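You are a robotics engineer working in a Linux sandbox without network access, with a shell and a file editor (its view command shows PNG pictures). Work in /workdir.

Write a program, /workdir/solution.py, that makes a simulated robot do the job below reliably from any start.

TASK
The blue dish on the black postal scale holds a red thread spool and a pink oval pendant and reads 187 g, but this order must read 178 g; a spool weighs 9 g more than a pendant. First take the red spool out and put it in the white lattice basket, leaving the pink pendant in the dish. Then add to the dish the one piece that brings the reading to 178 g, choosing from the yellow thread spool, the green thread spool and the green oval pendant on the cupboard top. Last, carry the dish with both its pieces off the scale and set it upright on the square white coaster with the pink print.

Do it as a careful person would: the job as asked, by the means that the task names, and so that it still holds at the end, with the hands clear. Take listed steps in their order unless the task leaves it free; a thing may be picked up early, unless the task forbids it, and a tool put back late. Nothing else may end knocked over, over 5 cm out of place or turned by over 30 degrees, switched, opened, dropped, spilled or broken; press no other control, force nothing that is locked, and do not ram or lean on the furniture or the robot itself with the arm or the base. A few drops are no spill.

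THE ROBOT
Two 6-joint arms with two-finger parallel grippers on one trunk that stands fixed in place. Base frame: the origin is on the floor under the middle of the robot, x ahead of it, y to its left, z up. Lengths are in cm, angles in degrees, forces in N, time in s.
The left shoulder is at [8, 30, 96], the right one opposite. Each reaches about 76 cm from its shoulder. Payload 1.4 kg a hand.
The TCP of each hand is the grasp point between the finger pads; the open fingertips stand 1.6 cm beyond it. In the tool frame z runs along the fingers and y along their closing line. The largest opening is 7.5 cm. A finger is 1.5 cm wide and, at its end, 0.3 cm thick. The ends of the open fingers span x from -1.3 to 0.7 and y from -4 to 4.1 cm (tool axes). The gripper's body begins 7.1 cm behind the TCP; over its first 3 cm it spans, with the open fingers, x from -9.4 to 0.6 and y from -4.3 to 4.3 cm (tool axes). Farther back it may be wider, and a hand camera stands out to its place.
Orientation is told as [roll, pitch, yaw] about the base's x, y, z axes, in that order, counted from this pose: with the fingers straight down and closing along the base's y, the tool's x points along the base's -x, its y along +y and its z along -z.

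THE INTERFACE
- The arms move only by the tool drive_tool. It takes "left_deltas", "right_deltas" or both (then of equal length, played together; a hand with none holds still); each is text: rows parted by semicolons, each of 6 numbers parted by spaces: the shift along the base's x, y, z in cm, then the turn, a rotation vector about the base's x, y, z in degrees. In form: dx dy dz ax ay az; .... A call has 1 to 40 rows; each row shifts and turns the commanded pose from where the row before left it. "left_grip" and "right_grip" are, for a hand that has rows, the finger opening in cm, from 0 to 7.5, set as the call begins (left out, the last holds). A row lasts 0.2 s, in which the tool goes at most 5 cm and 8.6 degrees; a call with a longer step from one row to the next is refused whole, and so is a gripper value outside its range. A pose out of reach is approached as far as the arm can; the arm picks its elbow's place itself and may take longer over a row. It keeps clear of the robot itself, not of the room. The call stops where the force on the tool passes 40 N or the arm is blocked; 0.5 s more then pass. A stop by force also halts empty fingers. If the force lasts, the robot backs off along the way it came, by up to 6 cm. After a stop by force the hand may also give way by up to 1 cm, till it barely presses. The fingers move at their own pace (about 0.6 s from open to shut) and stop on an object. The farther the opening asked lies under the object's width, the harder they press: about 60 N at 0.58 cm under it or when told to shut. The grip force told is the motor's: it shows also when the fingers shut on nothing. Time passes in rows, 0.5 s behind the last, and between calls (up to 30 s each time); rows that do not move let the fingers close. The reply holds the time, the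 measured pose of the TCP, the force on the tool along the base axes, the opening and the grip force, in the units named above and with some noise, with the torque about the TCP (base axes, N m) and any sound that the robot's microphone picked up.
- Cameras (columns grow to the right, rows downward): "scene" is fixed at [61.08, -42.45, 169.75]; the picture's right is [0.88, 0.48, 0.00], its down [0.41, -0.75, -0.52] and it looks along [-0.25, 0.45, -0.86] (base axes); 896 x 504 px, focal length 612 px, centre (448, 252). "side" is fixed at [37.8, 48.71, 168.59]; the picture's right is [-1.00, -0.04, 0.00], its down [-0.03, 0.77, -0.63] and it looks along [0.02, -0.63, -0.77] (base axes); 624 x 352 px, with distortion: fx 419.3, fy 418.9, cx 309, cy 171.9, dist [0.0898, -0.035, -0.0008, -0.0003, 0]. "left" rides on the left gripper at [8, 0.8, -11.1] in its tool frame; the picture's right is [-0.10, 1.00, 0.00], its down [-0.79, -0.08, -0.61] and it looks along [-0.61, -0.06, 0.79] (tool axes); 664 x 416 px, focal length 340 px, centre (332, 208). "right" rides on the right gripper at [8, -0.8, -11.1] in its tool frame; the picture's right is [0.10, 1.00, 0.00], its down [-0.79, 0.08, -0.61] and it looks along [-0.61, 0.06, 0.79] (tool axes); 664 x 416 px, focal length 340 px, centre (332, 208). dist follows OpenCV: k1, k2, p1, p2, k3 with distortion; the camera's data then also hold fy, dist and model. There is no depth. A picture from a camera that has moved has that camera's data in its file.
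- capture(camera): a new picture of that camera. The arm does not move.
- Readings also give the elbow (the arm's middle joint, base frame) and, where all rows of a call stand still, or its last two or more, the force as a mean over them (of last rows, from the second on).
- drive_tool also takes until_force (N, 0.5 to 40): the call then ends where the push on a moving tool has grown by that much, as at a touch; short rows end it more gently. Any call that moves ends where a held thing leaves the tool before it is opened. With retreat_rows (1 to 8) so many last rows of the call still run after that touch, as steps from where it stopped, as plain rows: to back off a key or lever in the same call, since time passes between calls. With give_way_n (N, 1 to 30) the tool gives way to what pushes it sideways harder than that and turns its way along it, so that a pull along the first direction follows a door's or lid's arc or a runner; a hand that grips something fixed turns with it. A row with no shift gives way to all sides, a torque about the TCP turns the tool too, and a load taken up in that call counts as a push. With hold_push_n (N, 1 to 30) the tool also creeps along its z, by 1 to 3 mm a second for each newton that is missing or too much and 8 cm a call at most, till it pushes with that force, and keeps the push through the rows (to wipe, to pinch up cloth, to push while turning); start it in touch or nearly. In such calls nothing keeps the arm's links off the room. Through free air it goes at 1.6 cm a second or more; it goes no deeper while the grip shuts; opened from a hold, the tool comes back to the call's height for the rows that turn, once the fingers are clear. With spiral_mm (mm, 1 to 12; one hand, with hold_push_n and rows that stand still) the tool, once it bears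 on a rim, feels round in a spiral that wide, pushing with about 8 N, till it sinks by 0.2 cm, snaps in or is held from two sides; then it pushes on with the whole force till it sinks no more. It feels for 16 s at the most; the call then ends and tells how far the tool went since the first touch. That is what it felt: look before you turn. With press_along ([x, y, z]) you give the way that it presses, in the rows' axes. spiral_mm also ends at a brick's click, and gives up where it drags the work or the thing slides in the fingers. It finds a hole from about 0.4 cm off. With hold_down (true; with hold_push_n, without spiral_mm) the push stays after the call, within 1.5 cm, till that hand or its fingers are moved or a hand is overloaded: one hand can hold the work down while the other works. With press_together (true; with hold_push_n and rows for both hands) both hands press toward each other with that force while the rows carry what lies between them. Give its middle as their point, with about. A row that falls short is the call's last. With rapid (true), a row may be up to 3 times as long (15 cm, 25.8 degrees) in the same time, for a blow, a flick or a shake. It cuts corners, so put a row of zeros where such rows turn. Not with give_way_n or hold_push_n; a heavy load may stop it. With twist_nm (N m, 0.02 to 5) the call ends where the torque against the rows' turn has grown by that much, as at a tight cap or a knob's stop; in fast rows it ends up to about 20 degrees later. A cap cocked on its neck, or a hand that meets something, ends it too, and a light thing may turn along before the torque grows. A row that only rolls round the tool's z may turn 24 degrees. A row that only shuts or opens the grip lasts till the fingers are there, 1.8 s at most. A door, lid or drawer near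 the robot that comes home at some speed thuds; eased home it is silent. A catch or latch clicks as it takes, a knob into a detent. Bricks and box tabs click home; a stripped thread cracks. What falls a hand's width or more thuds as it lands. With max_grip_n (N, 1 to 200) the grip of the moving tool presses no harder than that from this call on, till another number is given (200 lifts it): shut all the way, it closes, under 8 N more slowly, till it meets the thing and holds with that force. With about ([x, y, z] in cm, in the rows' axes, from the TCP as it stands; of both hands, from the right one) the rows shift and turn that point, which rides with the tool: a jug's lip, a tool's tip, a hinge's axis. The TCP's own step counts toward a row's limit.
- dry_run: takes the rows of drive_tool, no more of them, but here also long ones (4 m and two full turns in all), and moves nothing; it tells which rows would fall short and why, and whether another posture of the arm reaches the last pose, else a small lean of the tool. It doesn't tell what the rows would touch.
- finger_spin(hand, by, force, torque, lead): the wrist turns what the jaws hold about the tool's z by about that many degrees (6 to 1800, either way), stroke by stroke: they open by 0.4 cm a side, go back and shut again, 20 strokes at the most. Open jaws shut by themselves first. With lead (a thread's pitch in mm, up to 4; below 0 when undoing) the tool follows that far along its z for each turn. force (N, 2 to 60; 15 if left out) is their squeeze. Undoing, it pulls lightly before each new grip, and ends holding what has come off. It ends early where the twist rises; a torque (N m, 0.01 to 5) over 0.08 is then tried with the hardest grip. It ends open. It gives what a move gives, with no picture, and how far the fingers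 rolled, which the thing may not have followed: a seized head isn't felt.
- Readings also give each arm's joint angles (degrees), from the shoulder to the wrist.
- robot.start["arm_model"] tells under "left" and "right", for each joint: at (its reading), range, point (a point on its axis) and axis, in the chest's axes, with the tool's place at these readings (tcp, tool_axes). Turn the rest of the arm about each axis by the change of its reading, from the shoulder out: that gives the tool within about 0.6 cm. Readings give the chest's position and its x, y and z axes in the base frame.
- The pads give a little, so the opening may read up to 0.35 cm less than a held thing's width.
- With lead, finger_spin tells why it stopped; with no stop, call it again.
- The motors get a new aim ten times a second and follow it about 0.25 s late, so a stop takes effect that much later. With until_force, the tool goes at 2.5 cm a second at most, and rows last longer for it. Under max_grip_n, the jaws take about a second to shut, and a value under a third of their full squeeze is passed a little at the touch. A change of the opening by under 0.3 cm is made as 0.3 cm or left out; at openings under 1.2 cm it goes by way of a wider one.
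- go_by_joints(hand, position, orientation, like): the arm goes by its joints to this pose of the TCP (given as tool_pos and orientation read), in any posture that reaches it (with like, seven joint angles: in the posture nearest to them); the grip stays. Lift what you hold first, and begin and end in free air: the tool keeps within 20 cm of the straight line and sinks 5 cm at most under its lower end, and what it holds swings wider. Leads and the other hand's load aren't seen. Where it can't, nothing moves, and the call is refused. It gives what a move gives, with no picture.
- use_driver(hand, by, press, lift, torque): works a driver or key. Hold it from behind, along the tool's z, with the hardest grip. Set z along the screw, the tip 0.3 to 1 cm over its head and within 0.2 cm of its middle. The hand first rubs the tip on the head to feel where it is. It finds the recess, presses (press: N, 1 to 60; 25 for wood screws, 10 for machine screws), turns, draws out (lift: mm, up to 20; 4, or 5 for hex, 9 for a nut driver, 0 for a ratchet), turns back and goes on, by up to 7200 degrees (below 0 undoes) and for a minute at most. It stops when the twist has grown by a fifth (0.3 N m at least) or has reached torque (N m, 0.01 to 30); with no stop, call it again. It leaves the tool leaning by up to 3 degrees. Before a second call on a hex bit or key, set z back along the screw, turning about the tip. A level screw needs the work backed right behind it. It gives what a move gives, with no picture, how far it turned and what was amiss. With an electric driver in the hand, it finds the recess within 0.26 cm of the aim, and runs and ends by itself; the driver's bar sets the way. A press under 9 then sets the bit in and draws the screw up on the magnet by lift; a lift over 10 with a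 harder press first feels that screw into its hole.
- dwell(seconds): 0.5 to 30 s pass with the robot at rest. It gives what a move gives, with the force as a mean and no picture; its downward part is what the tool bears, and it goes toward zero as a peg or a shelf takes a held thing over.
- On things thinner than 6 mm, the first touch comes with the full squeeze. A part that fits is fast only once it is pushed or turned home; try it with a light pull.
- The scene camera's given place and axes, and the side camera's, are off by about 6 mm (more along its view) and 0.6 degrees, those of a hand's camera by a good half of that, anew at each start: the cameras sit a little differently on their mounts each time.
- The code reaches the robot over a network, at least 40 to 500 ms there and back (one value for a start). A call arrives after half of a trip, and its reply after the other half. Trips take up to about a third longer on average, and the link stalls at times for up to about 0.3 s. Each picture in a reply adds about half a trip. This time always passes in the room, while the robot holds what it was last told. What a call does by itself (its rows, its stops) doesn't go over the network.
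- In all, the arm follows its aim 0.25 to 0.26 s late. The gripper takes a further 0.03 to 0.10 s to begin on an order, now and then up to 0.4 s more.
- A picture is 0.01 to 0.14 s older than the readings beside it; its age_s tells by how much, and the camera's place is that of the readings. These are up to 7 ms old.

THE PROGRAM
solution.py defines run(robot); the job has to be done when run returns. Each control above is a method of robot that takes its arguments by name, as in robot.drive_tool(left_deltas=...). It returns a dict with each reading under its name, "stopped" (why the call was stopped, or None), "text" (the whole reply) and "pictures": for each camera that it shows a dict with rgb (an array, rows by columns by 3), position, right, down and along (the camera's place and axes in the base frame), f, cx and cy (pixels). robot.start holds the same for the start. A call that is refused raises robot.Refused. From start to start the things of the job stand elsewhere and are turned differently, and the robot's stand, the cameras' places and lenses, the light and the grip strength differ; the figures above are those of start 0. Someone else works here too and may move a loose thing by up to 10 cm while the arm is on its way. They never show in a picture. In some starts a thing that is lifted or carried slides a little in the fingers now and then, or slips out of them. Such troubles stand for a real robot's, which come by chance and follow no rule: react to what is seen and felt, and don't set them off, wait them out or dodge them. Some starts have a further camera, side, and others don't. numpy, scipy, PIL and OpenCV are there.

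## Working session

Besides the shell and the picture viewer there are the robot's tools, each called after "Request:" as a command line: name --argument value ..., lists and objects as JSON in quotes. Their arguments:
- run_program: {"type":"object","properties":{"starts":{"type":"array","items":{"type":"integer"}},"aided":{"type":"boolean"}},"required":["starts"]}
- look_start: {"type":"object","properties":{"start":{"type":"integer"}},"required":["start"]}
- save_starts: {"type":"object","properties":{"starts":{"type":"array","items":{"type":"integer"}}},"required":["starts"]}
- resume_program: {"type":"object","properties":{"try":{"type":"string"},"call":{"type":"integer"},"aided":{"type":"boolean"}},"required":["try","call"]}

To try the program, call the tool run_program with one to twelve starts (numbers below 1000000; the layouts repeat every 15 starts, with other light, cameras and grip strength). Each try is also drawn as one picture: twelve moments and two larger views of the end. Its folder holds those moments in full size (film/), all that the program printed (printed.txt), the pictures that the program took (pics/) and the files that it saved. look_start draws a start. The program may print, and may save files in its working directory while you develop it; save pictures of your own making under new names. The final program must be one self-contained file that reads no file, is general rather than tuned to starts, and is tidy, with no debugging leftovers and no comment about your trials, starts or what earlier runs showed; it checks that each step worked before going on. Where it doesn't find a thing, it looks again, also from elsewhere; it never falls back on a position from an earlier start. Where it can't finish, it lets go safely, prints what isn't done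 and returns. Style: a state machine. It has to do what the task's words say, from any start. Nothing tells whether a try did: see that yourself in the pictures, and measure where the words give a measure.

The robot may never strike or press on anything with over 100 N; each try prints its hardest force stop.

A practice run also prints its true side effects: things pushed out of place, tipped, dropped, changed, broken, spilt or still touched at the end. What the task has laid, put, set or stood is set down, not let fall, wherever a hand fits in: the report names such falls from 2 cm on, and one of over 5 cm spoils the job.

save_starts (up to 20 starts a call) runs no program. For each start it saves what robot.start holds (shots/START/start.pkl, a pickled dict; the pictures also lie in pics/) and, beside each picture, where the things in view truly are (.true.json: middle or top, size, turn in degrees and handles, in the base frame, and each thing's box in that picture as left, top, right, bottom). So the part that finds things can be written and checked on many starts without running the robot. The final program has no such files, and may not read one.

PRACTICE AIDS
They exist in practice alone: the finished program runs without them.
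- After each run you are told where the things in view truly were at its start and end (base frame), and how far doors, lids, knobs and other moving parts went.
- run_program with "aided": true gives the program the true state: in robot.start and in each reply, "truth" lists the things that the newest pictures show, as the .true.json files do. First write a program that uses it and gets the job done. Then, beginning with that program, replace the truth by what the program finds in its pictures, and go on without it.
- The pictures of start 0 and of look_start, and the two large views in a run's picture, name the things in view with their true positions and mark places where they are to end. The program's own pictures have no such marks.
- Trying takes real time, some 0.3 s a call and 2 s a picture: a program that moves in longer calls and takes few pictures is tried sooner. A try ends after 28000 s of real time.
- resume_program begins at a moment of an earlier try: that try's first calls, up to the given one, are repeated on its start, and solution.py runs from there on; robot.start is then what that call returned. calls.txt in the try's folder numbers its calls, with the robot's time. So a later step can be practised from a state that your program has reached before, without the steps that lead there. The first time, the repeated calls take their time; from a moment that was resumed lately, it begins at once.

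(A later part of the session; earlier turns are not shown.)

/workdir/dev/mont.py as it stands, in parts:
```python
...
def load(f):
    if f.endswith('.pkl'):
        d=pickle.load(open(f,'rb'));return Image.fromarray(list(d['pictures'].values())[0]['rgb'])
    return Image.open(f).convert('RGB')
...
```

View /workdir/pics/a.png

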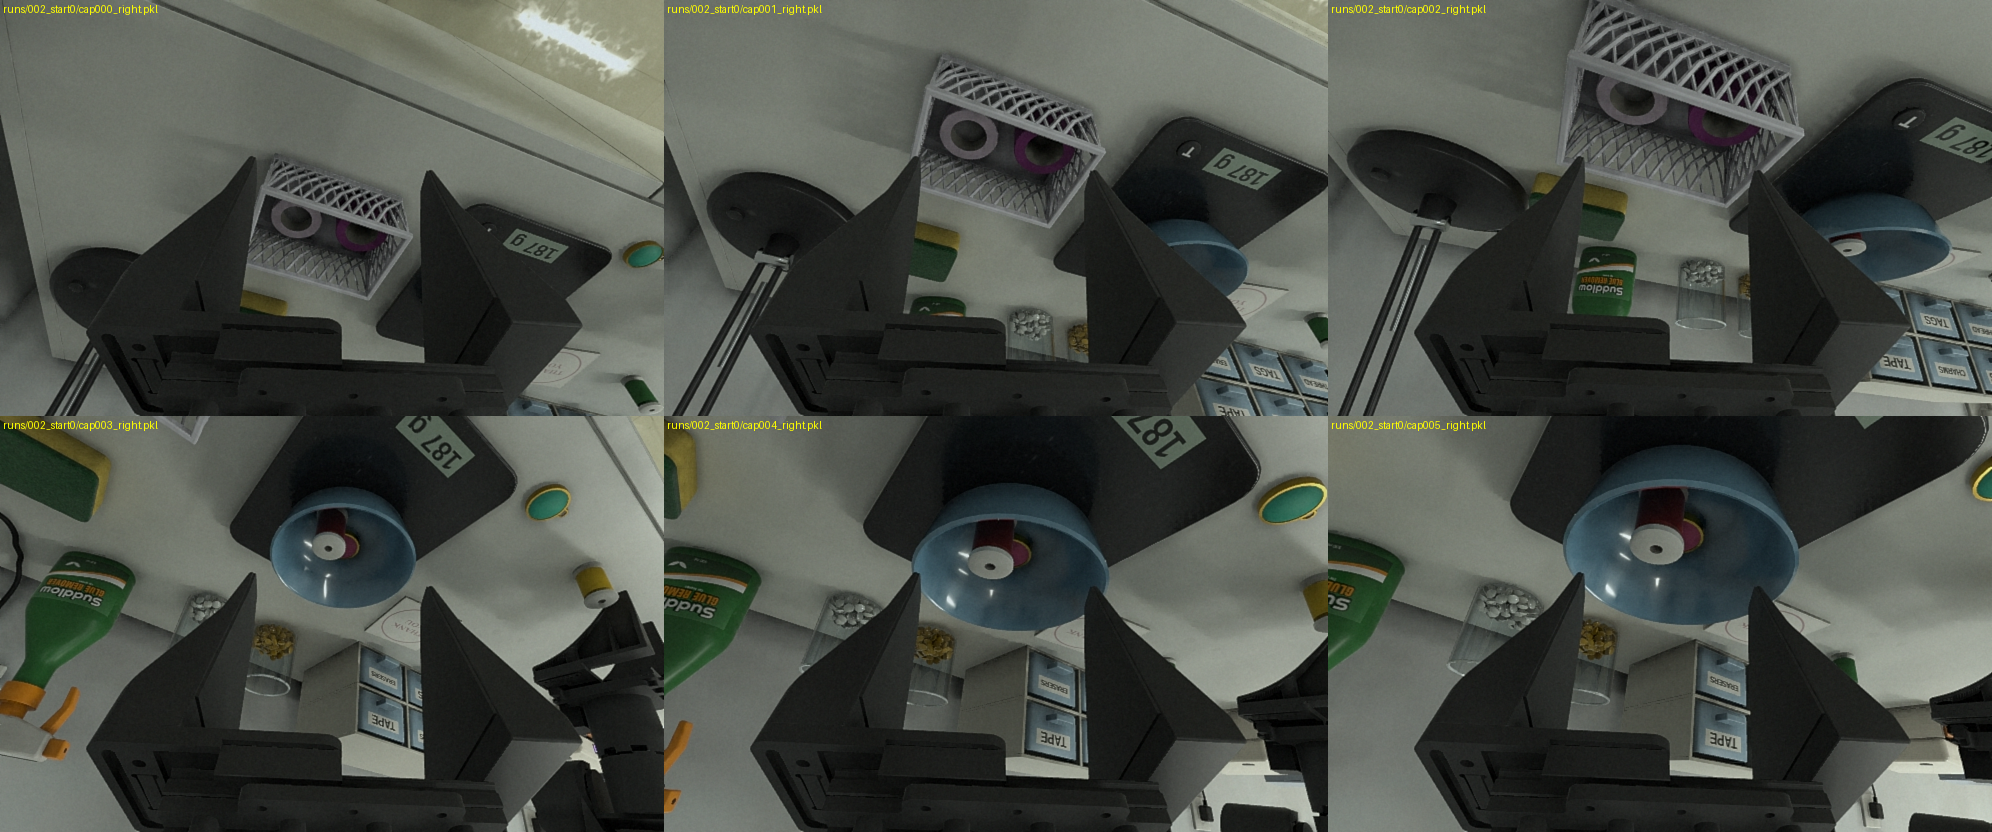

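View /workdir/pics/b.png

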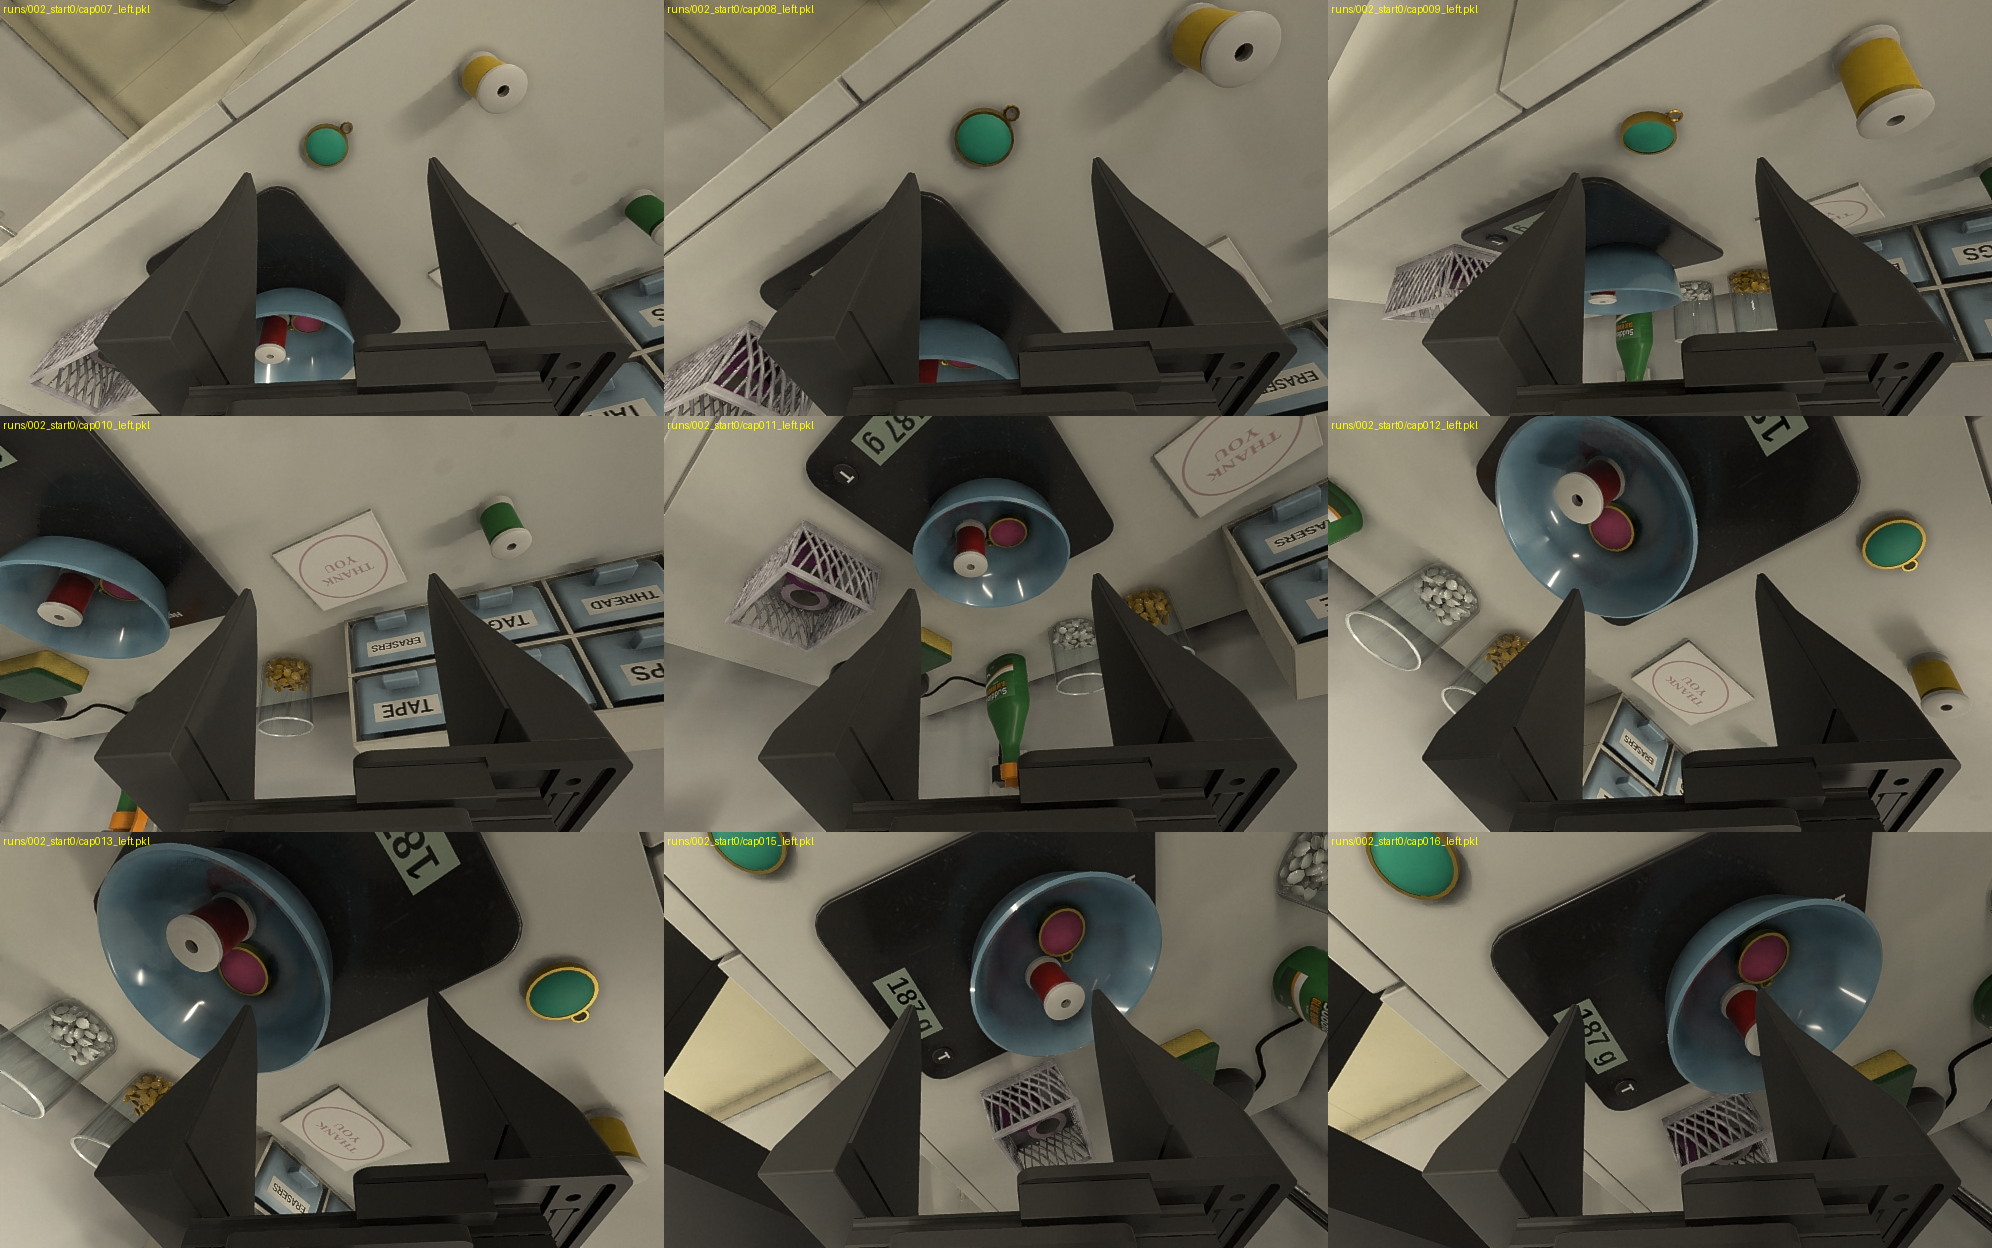

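```bash
cd /workdir; tail -12 runs/002_start0/calls.txt | cut -c1-250; cat > dev/ov.py <<'E'
import pickle,glob,sys,numpy as np,cv2
def proj(c,P):
    A=np.array([c['right'],c['down'],c['along']]);q=(np.atleast_2d(P)-c['position'])@A.T
    return np.c_[c['cx']+c['f']*q[:,0]/q[:,2],c['cy']+c['f']*q[:,1]/q[:,2]],q[:,2]
def circ(c,r,z):
    a=np.linspace(0,2*np.pi,60);return np.c_[c[0]+r*np.cos(a),c[1]+r*np.sin(a),z+0*a]
def rect(t,z):
    y=np.radians(t['yaw']);u=np.array([np.cos(y),np.sin(y)]);v=np.array([-u[1],u[0]]);s=t['size']
    if t['name']=='postal scale': s=s[1::-1]
    return np.array([[*(np.array(t['centre'][:2])+a*u*s[0]/2+b*v*s[1]/2),z] for a,b in [(1,1),(1,-1),(-1,-1),(-1,1),(1,1)]])
def draw(d,truth):
    c=list(d['pictures'].values())[0];im=c['rgb'].copy()
    for t in truth:
        n=t['name']
        if 'foot_top_z' not in t: continue
        z=t['foot_top_z'][1]
        if n in('blue bead dish','thread spool') or 'tape' in n: P=circ(t['centre'],t['size'][1]/2,z)
        elif n in('white basket','pink inked coaster','postal scale') or 'pendant' in n: P=rect(t,z)
        else: continue
        uv,dz=proj(c,P)
        if dz.min()>1: cv2.polylines(im,[(uv*16).astype(np.int32)],False,(255,0,255),1,cv2.LINE_AA,4)
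    return im
if __name__=='__main__':
    fs=sys.argv[2:];ims=[]
    for f in fs:
        d=pickle.load(open(f,'rb'));ims.append(draw(d,d['truth']))
    while len(ims)%3: ims.append(0*ims[0])
    cv2.imwrite(sys.argv[1],np.vstack([np.hstack(ims[i:i+3]) for i in range(0,len(ims),3)])[:,:,::-1])
    print(d.keys(),{k:v for k,v in list(d['pictures'].values())[0].items() if k!='rgb'})
E
python3 dev/ov.py pics/a.png runs/002_start0/cap0{01,03,05,08,11,13}*.pkl
```

```text
32 31.4 s drive_tool
33 31.4 s capture
34 32.5 s drive_tool
35 32.5 s capture
36 32.6 s capture
37 33.6 s drive_tool
38 36.8 s drive_tool
39 40.5 s drive_tool
40 40.5 s capture
41 41.5 s drive_tool
42 41.5 s capture
43 41.6 s capture
dict_keys(['stopped', 'text', 'taken', 'truth', 'pictures']) {'position': array([ 38.45,  -1.58, 105.44]), 'right': array([-0.7258,  0.6053, -0.3267]), 'down': array([0.3324, 0.7245, 0.6039]), 'along': array([ 0.6023,  0.3297, -0.727 ]), 'f': 339.5, 'cx': 332.0, 'cy': 208.0, 'age_s': 0.028}
```

View /workdir/pics/a.png

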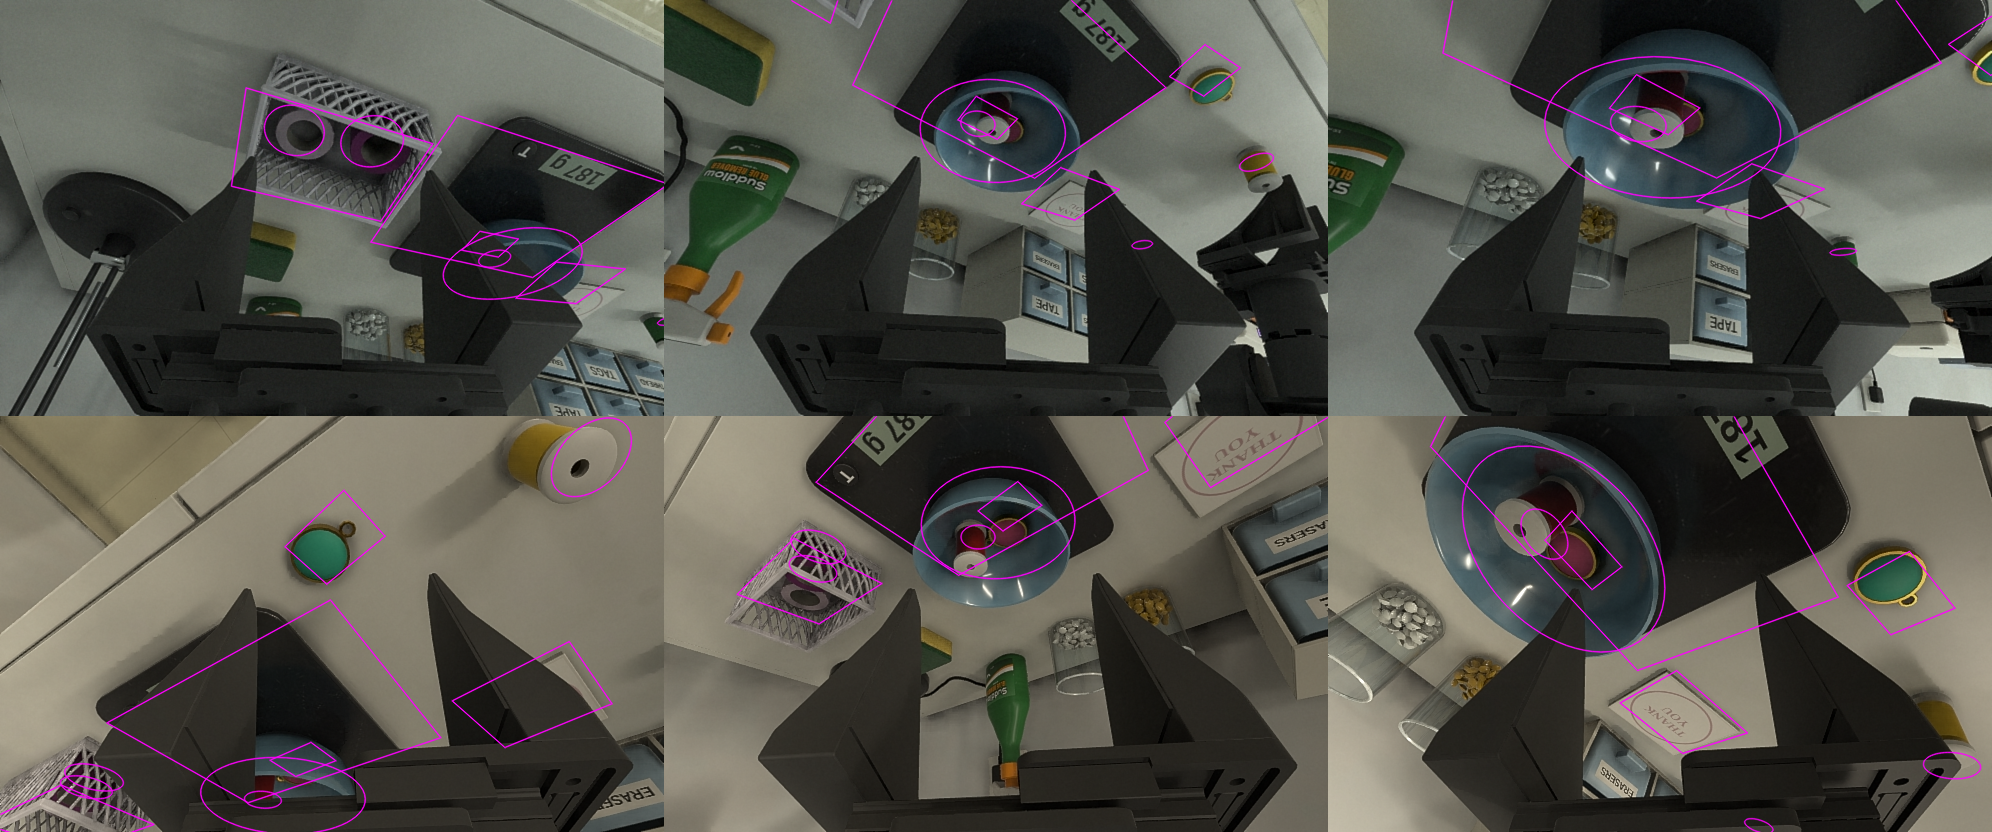

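```bash
cd /workdir; python3 -c "
import pickle,os
for s in sorted(int(x) for x in os.listdir('shots')):
    d=pickle.load(open(f'shots/{s}/start.pkl','rb'))
    print(s,[(c,p['rgb'].shape[:2],p['f'],p.get('model')) for c,p in d['pictures'].items()])
"
python3 - <<'E'
import pickle,cv2,numpy as np
def g(f): return list(pickle.load(open('runs/002_start0/'+f,'rb'))['pictures'].values())[0]['rgb']
a=cv2.resize(g('cap005_right.pkl')[10:220,220:490],None,fx=3,fy=3,interpolation=cv2.INTER_CUBIC)
b=cv2.resize(g('cap009_left.pkl')[100:310,200:470],None,fx=3,fy=3,interpolation=cv2.INTER_CUBIC)
c=cv2.resize(g('cap008_left.pkl')[80:220,220:490],None,fx=3,fy=3,interpolation=cv2.INTER_CUBIC)
d=cv2.resize(g('cap002_right.pkl')[30:170,220:490],None,fx=3,fy=3,interpolation=cv2.INTER_CUBIC)
cv2.imwrite('pics/a.png',np.vstack([np.hstack([a,b]),np.hstack([c,d])])[:,:,::-1])
E
```

```text
0 [('scene', (504, 896), 612.3, None), ('right', (416, 664), 339.5, None), ('left', (416, 664), 339.5, None), ('side', (352, 624), 419.3, 'radial')]
1 [('scene', (504, 896), 531.3, None), ('right', (416, 664), 339.5, None), ('left', (416, 664), 339.5, None), ('side', (352, 624), 427.4, 'radial')]
2 [('scene', (504, 896), 692.4, None), ('right', (416, 664), 339.5, None), ('left', (416, 664), 339.5, None), ('side', (352, 624), 360.2, 'radial')]
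3 [('scene', (504, 896), 560.9, None), ('right', (416, 664), 339.5, None), ('left', (416, 664), 339.5, None), ('side', (352, 624), 472.6, 'radial')]
4 [('scene', (504, 896), 580.0, None), ('right', (416, 664), 339.5, None), ('left', (416, 664), 339.5, None), ('side', (352, 624), 393.2, 'radial')]
5 [('scene', (504, 896), 692.4, None), ('right', (416, 664), 339.5, None), ('left', (416, 664), 339.5, None), ('side', (352, 624), 366.1, 'radial')]
6 [('scene', (504, 896), 528.5, None), ('right', (416, 664), 339.5, None), ('left', (416, 664), 339.5, None), ('side', (352, 624), 447.7, 'radial')]
7 [('scene', (504, 896), 536.9, None), ('right', (416, 664), 339.5, None), ('left', (416, 664), 339.5, None), ('side', (352, 624), 392.9, 'radial')]
9 [('scene', (504, 896), 537.4, None), ('right', (416, 664), 339.5, None), ('left', (416, 664), 339.5, None), ('side', (352, 624), 472.6, 'radial')]
10 [('scene', (504, 896), 692.4, None), ('right', (416, 664), 339.5, None), ('left', (416, 664), 339.5, None), ('side', (352, 624), 472.6, 'radial')]
11 [('scene', (504, 896), 520.3, None), ('right', (416, 664), 339.5, None), ('left', (416, 664), 339.5, None), ('side', (352, 624), 434.4, 'radial')]
12 [('scene', (504, 896), 692.4, None), ('right', (416, 664), 339.5, None), ('left', (416, 664), 339.5, None), ('side', (352, 624), 472.6, 'radial')]
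13 [('scene', (504, 896), 510.0, None), ('right', (416, 664), 339.5, None), ('left', (416, 664), 339.5, None), ('side', (352, 624), 426.4, 'radial')]
14 [('scene', (504, 896), 689.0, None), ('right', (416, 664), 339.5, None), ('left', (416, 664), 339.5, None), ('side', (352, 624), 362.4, 'radial')]
15 [('scene', (504, 896), 619.0, None), ('right', (416, 664), 339.5, None), ('left', (416, 664), 339.5, None), ('side', (352, 624), 350.9, 'radial')]
16 [('scene', (504, 896), 536.6, None), ('right', (416, 664), 339.5, None), ('left', (416, 664), 339.5, None), ('side', (352, 624), 415.9, 'radial')]
17 [('scene', (504, 896), 615.9, None), ('right', (416, 664), 339.5, None), ('left', (416, 664), 339.5, None), ('side', (352, 624), 368.0, 'radial')]
18 [('scene', (504, 896), 580.9, None), ('right', (416, 664), 339.5, None), ('left', (416, 664), 339.5, None), ('side', (352, 624), 372.3, 'radial')]
19 [('scene', (504, 896), 557.4, None), ('right', (416, 664), 339.5, None), ('left', (416, 664), 339.5, None), ('side', (352, 624), 423.7, 'radial')]
```

View /workdir/pics/a.png

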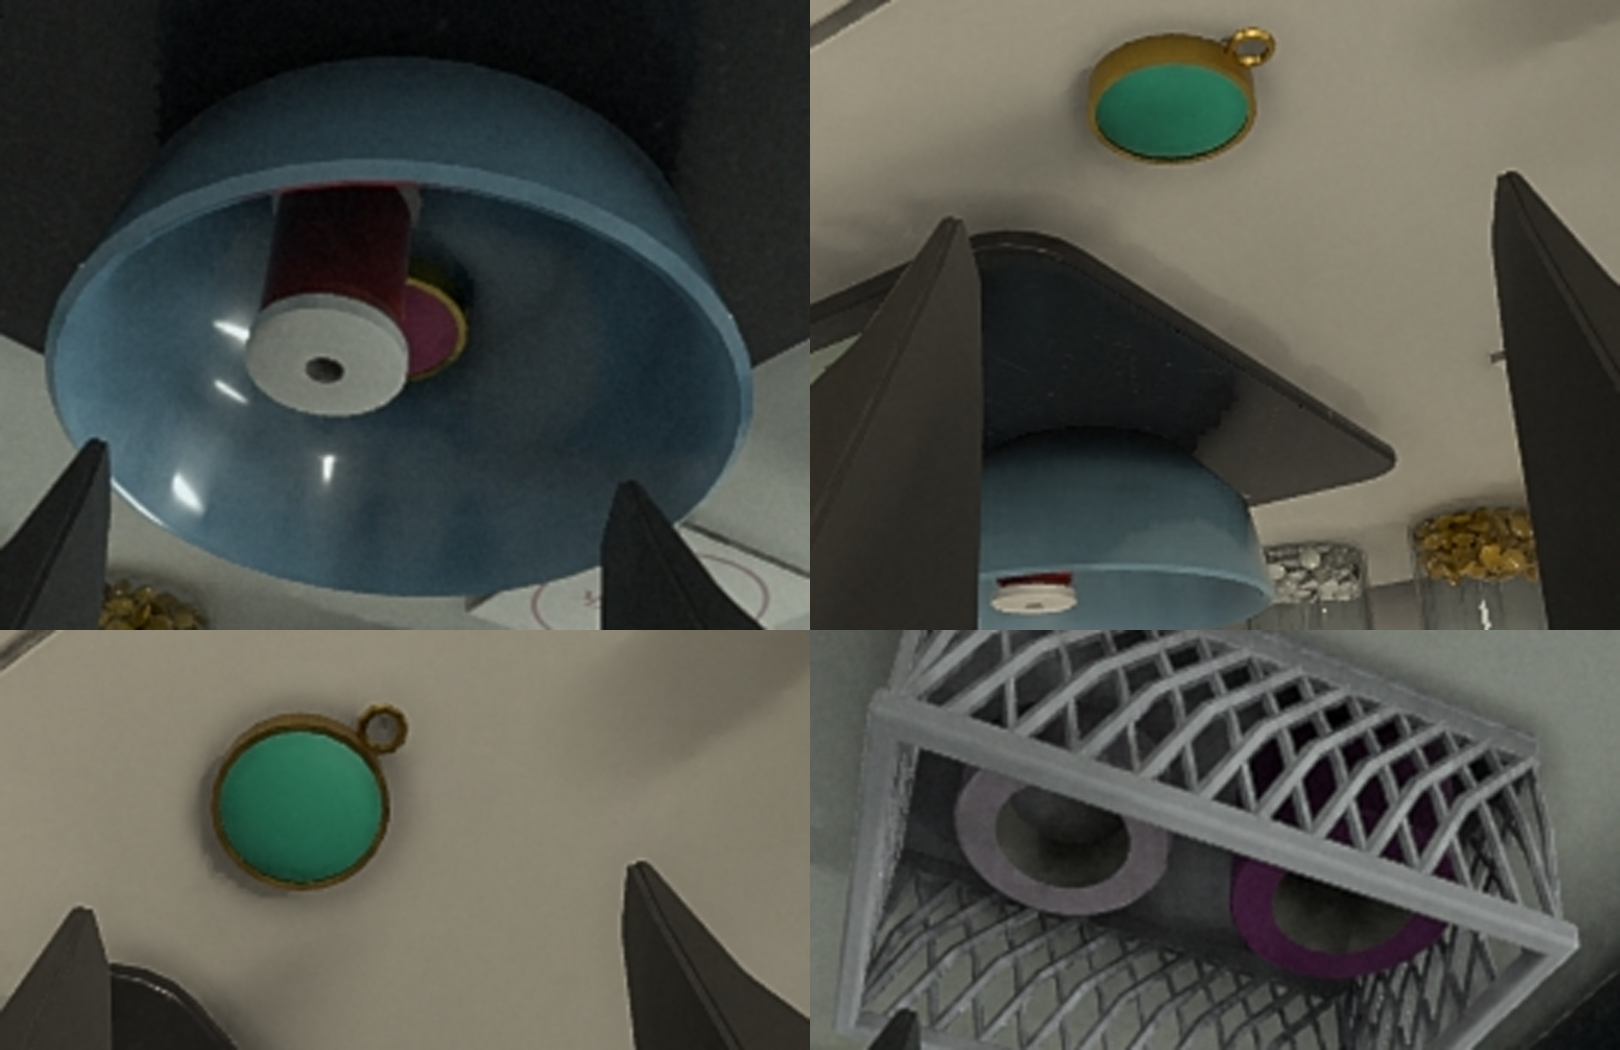

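```bash
cd /workdir; cat > dev/calib.py <<'E'
"""dev only: true camera pose of a hand picture from the true places of the things"""
import pickle,glob,sys,numpy as np,cv2
from scipy.spatial.transform import Rotation as Rot
from scipy.ndimage import map_coordinates
from scipy.optimize import least_squares
def balance(rgb):
    f=rgb.astype(np.float32);l=f.mean(2);s=(f.max(2)-f.min(2))/(l+1)
    m=(l>np.percentile(l,55))&(s<0.3)&(l<240)
    w=np.median(f[m],0);return f/w
def chans(rgb):
    f=cv2.GaussianBlur(balance(rgb),(0,0),0.7);R,G,B=f[...,0],f[...,1],f[...,2]
    return dict(blue=3*(B-R),white=f.min(2),dark=-f.mean(2),green=2*(G-R),pink=4*(R-G),purple=4*((R+B)/2-G),lum=f.mean(2))
def circ(c,r,z,n=48):
    a=np.linspace(0,2*np.pi,n,endpoint=False);N=np.c_[np.cos(a),np.sin(a),0*a]
    return np.array([c[0],c[1],z])+r*N,N
def rect(c,yaw,sx,sy,z,n=12,cut=0.):
    y=np.radians(yaw);u=np.array([np.cos(y),np.sin(y),0]);v=np.array([-u[1],u[0],0]);c=np.array([c[0],c[1],z]);P=[];N=[]
    for a,b,ha,hb in[(u,v,sx,sy),(-u,v,sx,sy),(v,u,sy,sx),(-v,u,sy,sx)]:
        for t in np.linspace(-1,1,n): P.append(c+a*ha/2+b*t*(hb/2-cut));N.append(a)
    return np.array(P),np.array(N)
DIM=dict(dish=6.12,ring=3.98,dome=1.5,domez=0.72,flange=1.4)
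def feats(truth,eye,D=DIM):
    F=[]
    for t in truth:
        n=t['name'];c=t.get('centre')
        if 'foot_top_z' not in t: continue
        z0,z=t['foot_top_z']
        def far(P,N): return ((P-eye)*N).sum(1)>0
        if n=='blue bead dish': F.append((n,*circ(c,D['dish'],z,72),'blue',0))
        elif n=='thread spool' and t['tilt']<5:
            P,N=circ(c,D['flange'],z,24);P[~far(P,N),2]-=0.25
            if z>90: F.append((n,P,N,'white',0))
            P,N=circ(c,0.33,z,8);F.append(('hole',P,N,'dark',0))
        elif n=='postal scale':
            P,N=rect(c,t['yaw'],17,22,z,14,2.5);k=far(P,N);F.append((n,P[k],N[k],'dark',0))
        elif n=='pink inked coaster': F.append((n,*circ(c,D['ring'],z,40),'pink',1))
        elif n=='green resin pendant':
            y=np.radians(t['yaw']);F.append((n,*circ(np.array(c[:2])-0.55*np.array([np.cos(y),np.sin(y)]),D['dome'],z0+D['domez'],24),'green',0))
        elif n=='white basket': F.append((n,*rect(c,t['yaw'],12.1,8.1,z-0.1,10,0.6),'lum',1))
        elif n=='purple paper tape':
            P,N=circ(c,2.4,z,24);k=far(P,N);F.append((n,P[k],N[k],'purple',0))
    return F
def handmask(side,w=None):
    m=np.zeros((416,664),np.uint8)
    P=np.array([(254,148),(262,160),(250,312),(345,312),(347,355),(418,358),(414,175),(430,162),(590,322),(545,416),(130,416),(78,330),(125,262)])
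    if side=='left': P[:,0]=682-P[:,0]+2;P[:,1]+=2;P=np.vstack([P[:10],[(590,416)],[(642,345)],P[12:]]);
    cv2.fillPoly(m,[P.astype(np.int32)],1);return cv2.dilate(m,np.ones((13,13),np.uint8))>0
def camfit(d,truth=None,D=DIM,x0=None,show=None):
    side,c=list(d['pictures'].items())[0];truth=truth or d['truth']
    A=np.array([c['right'],c['down'],c['along']]);C=chans(c['rgb']);H,W=c['rgb'].shape[:2]
    hm=handmask(side) if side in('left','right') else np.zeros((H,W),bool)
    def pr(x,P):
        q=(P-c['position']-x[:3])@Rot.from_rotvec(np.radians(x[3:])).as_matrix()@A.T
        z=np.maximum(q[:,2],0.5);return np.c_[c['cx']-.5+c['f']*q[:,0]/z,c['cy']-.5+c['f']*q[:,1]/z]
    F=feats(truth,c['position'],D)
    def geo(x,P,N):
        uv=pr(x,P);T=np.cross([0,0,1],N);t=pr(x,P+.01*T)-uv;n=np.c_[t[:,1],-t[:,0]];n/=np.linalg.norm(n,axis=1)[:,None]+1e-9
        n*=np.sign(((pr(x,P+.01*N)-uv)*n).sum(1))[:,None]
        ok=(uv[:,0]>4)&(uv[:,0]<W-5)&(uv[:,1]>4)&(uv[:,1]<H-5)
        ok[ok]&=~hm[uv[ok,1].astype(int),uv[ok,0].astype(int)];return uv,n,ok
    def resp(ch,uv,n,offs,ridge,h=1.):
        def S(o): p=uv[:,None]+n[:,None]*o[None,:,None];return map_coordinates(C[ch],[p[...,1],p[...,0]],order=1,mode='nearest')
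        return S(offs)-np.maximum(S(offs-2.5-h),S(offs+2.5+h)) if ridge else S(offs-h)-S(offs+h)
    def refine(x,reaches):
        for reach in reaches:
            offs=np.arange(-reach,reach+.01,.25);M=[]
            for nm,P,N,ch,ridge in F:
                uv,n,ok=geo(x,P,N);r=resp(ch,uv,n,offs,ridge);k=r.argmax(1);s=r.max(1);ok&=(s>0.04)&(k>0)&(k<len(offs)-1)
                M.append((P[ok],(uv+n*offs[k][:,None])[ok],n[ok],[nm]*ok.sum()))
            P,U,Nn=[np.vstack([m[i] for m in M]) for i in range(3)];names=np.array(sum([m[3] for m in M],[]))
            f=lambda x:np.r_[((pr(x,P)-U)*Nn).sum(1),x[:3]/1.,x[3:]/5]
            r=least_squares(f,x,loss='cauchy',f_scale=max(.6,reach/5));x=r.x
        e=r.fun[:-6];return x,(np.abs(e)<1).sum(),e,names,U,np.sqrt(np.diag(np.linalg.inv(r.jac.T@r.jac)))
    if x0 is None:
        cand=[]
        for a in np.arange(-7,7.1,1):
            for b in np.arange(-7,7.1,1):
                x=np.r_[0,0,0,a*A[0]+b*A[1]];s=0
                for nm,P,N,ch,ridge in F:
                    uv,n,ok=geo(x,P,N);s+=np.clip(resp(ch,uv[ok],n[ok],np.array([-3.,0,3]),ridge,3.).max(1),0,.3).sum()
                cand.append((s,x))
        cand.sort(key=lambda c:-c[0]);x=max([refine(x,(20,12,8,5,3)) for s,x in cand[:6]],key=lambda r:r[1])[0]
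    else: x=x0
    x,n,e,names,U,sd=refine(x,(4,3,2.5))
    if show is not None:
        im=c['rgb'].copy()
        for nm,P,N,ch,r in F:
            uv,_,ok=geo(x,P,N)
            for u in uv[ok]: cv2.circle(im,tuple((u*16).astype(int).tolist()),12,(255,255,0),-1,cv2.LINE_AA,4)
        show.append(im)
    return x,n,e,names,sd
def tile(ims,out,cols=3):
    ims=[cv2.resize(i,(664,416)) for i in ims]
    while len(ims)%cols: ims.append(0*ims[0])
    cv2.imwrite(out,np.vstack([np.hstack(ims[i:i+cols]) for i in range(0,len(ims),cols)])[:,:,::-1])
CAM={'left':np.array([8,.8,-11.1]),'right':np.array([8,-.8,-11.1])}
def toolR(side):
    s=1 if side=='left' else -1
    A=np.array([[-.1*s,1,0],[-.79,-.08*s,-.61],[-.61,-.06*s,.79]]);u,_,v=np.linalg.svd(A);return u@v
if __name__=='__main__':
    show=[];np.set_printoptions(precision=2,suppress=True,linewidth=200)
    truth={}
    for f in sys.argv[1:]:
        for t in pickle.load(open(f,'rb'))['truth']: truth[t['name'],tuple(t['centre'])]=t
    for f in sys.argv[1:]:
        d=pickle.load(open(f,'rb'));side,c=list(d['pictures'].items())[0]
        x,n,e,names,sd=camfit(d,list(truth.values()),show=show)
        s=''
        if side in CAM:
            R=np.array([c['right'],c['down'],c['along']]).T@toolR(side);E=Rot.from_rotvec(np.radians(x[3:])).as_matrix()
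            s=('tcp',x[:3]-E@R@CAM[side]+R@CAM[side],'rot in tool',R.T@x[3:])
        print(f[-16:],n,len(e),x,*s,'sd',sd[:3].max().round(2),{str(k)[:7]:round(float(np.median(e[names==k])),1) for k in set(names)})
    tile(show[:9],'pics/a.png');tile(show[9:18],'pics/b.png') if len(show)>9 else 0
E
time python3 dev/calib.py runs/002_start0/cap*.pkl
```

```text
cap000_right.pkl 64 72 [ 1.09 -0.64  0.73 -2.09  1.9   2.62] tcp [ 0.6  -0.71  0.4 ] rot in tool [ 1.61  2.32 -2.63] sd 0.17 {'postal ': 1.7, 'purple ': 0.0, 'hole': -0.3, 'green r': 0.0, 'white b': -0.2}
cap001_right.pkl 65 80 [ 0.71 -0.44  0.94 -2.56  2.21  1.87] tcp [ 0.24 -0.58  0.46] rot in tool [ 1.67  2.71 -2.19] sd 0.13 {'postal ': 0.2, 'purple ': 0.0, 'blue be': 0.2, 'white b': -0.5, 'pink in': -0.2}
cap002_right.pkl 83 93 [ 0.45 -0.57  1.1  -2.89  3.    1.33] tcp [ 0.   -0.67  0.35] rot in tool [ 1.44  3.55 -2.11] sd 0.13 {'postal ': -0.1, 'thread ': 0.0, 'purple ': 0.3, 'blue be': 0.0, 'white b': -0.3, 'pink in': -0.1}
cap003_right.pkl 159 169 [ 0.81 -0.45  0.67 -3.74  0.73  1.4 ] tcp [ 0.55 -0.73  0.13] rot in tool [ 2.14  2.57 -2.3 ] sd 0.1 {'postal ': 0.7, 'thread ': -0.1, 'hole': 0.4, 'blue be': -0.2, 'green r': 0.5, 'pink in': 0.1}
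cap004_right.pkl 109 129 [ 0.55 -0.43  0.54 -3.9   0.83  1.37] tcp [ 0.29 -0.64 -0.08] rot in tool [ 1.95  2.74 -2.55] sd 0.1 {'postal ': 0.7, 'thread ': 0.1, 'hole': 0.4, 'blue be': -0.2, 'green r': 0.3, 'pink in': 0.4}
cap005_right.pkl 92 110 [ 0.58 -0.51  0.47 -3.66  0.67  1.14] tcp [ 0.37 -0.71 -0.1 ] rot in tool [ 1.88  2.49 -2.32] sd 0.08 {'postal ': 0.6, 'thread ': 0.1, 'hole': 0.4, 'blue be': -0.2, 'green r': -0.5, 'pink in': 0.4}
cap006_scene.pkl 159 198 [-0.39  1.36 -0.04 -1.1  -0.48  0.31] sd 0.41 {'postal ': 0.0, 'thread ': -0.2, 'hole': -0.0, 'blue be': -0.5, 'purple ': -0.0, 'pink in': -0.3, 'white b': -1.1}
/cap007_left.pkl 49 58 [ 0.65  0.3  -0.14  1.06  2.22  0.3 ] tcp [ 0.24  0.54 -0.48] rot in tool [ 0.09  2.46 -0.3 ] sd 0.17 {'thread ': 0.7, 'hole': 0.2, 'blue be': -1.5, 'green r': -0.1, 'white b': 0.1}
/cap008_left.pkl 37 43 [ 1.62  0.98  0.15 -1.24  5.69 -0.1 ] tcp [ 0.49  0.72 -0.37] rot in tool [3.75 4.45 0.05] sd 0.15 {'green r': -0.5, 'hole': 0.5, 'white b': -0.2, 'purple ': -0.1}
/cap009_left.pkl 95 126 [ 0.42 -0.05 -0.27  2.01  2.72  0.41] tcp [ 0.18  0.24 -0.99] rot in tool [-0.65  3.35 -0.11] sd 0.05 {'postal ': 0.2, 'thread ': -0.2, 'hole': -0.1, 'blue be': -1.0, 'purple ': -0.6, 'green r': 0.2, 'pink in': -0.1, 'white b': -0.8}
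/cap010_left.pkl 117 134 [ 0.33 -0.91  0.19  1.52  3.23  1.01] tcp [-0.06 -0.51 -0.5 ] rot in tool [-1.06  3.49 -0.68] sd 0.15 {'postal ': 0.8, 'thread ': -0.2, 'hole': 0.0, 'blue be': 0.0, 'pink in': -0.5}
/cap011_left.pkl 150 184 [ 0.54 -0.24 -0.29  3.3   3.76  0.96] tcp [ 0.16  0.34 -1.29] rot in tool [-1.04  4.95 -0.62] sd 0.1 {'postal ': 0.2, 'thread ': -0.2, 'hole': 0.4, 'blue be': -0.0, 'purple ': -0.3, 'pink in': -0.4, 'white b': -0.5}
/cap012_left.pkl 145 176 [ 1.19 -0.02 -0.86  2.41  3.05  0.53] tcp [ 0.6   0.49 -1.09] rot in tool [-3.88 -0.46 -0.4 ] sd 0.06 {'postal ': 0.8, 'thread ': -0.2, 'hole': 0.2, 'blue be': -0.2, 'green r': 0.0, 'pink in': -0.3}
/cap013_left.pkl 133 155 [ 1.21  0.01 -0.77  2.43  3.03  0.66] tcp [ 0.61  0.54 -0.99] rot in tool [-3.87 -0.54 -0.51] sd 0.05 {'postal ': 0.6, 'thread ': 0.0, 'hole': -0.0, 'blue be': -0.1, 'green r': 0.0, 'pink in': 0.0}
cap014_scene.pkl 210 241 [ 0.13  0.92 -0.52 -0.75 -0.05  0.2 ] sd 0.4 {'postal ': 0.2, 'thread ': 0.0, 'hole': 0.3, 'blue be': -0.8, 'purple ': 0.2, 'green r': 0.3, 'pink in': -0.2, 'white b': -0.5}
/cap015_left.pkl 100 145 [ 0.64  0.22 -0.59  3.32  3.23  0.25] tcp [ 0.11  0.81 -1.11] rot in tool [3.97 2.41 0.06] sd 0.1 {'postal ': 0.4, 'thread ': -0.2, 'hole': 0.6, 'blue be': -0.2, 'purple ': -0.8, 'green r': -0.2, 'white b': -1.3}
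/cap016_left.pkl 63 97 [ 0.37  0.16 -0.53  3.64  2.45  0.36] tcp [-0.    0.8  -1.11] rot in tool [3.29 2.91 0.19] sd 0.1 {'postal ': 1.3, 'thread ': -1.2, 'purple ': 0.7, 'blue be': -0.1, 'green r': -0.6}
cap017_scene.pkl 181 219 [ 0.06  0.9  -0.65 -0.7  -0.08  0.18] sd 0.52 {'postal ': 0.3, 'thread ': -0.0, 'hole': 0.3, 'blue be': -0.8, 'purple ': 0.0, 'pink in': -0.2, 'white b': -0.5}
real	0m14.626s
user	0m14.181s
sys	0m0.350s
```

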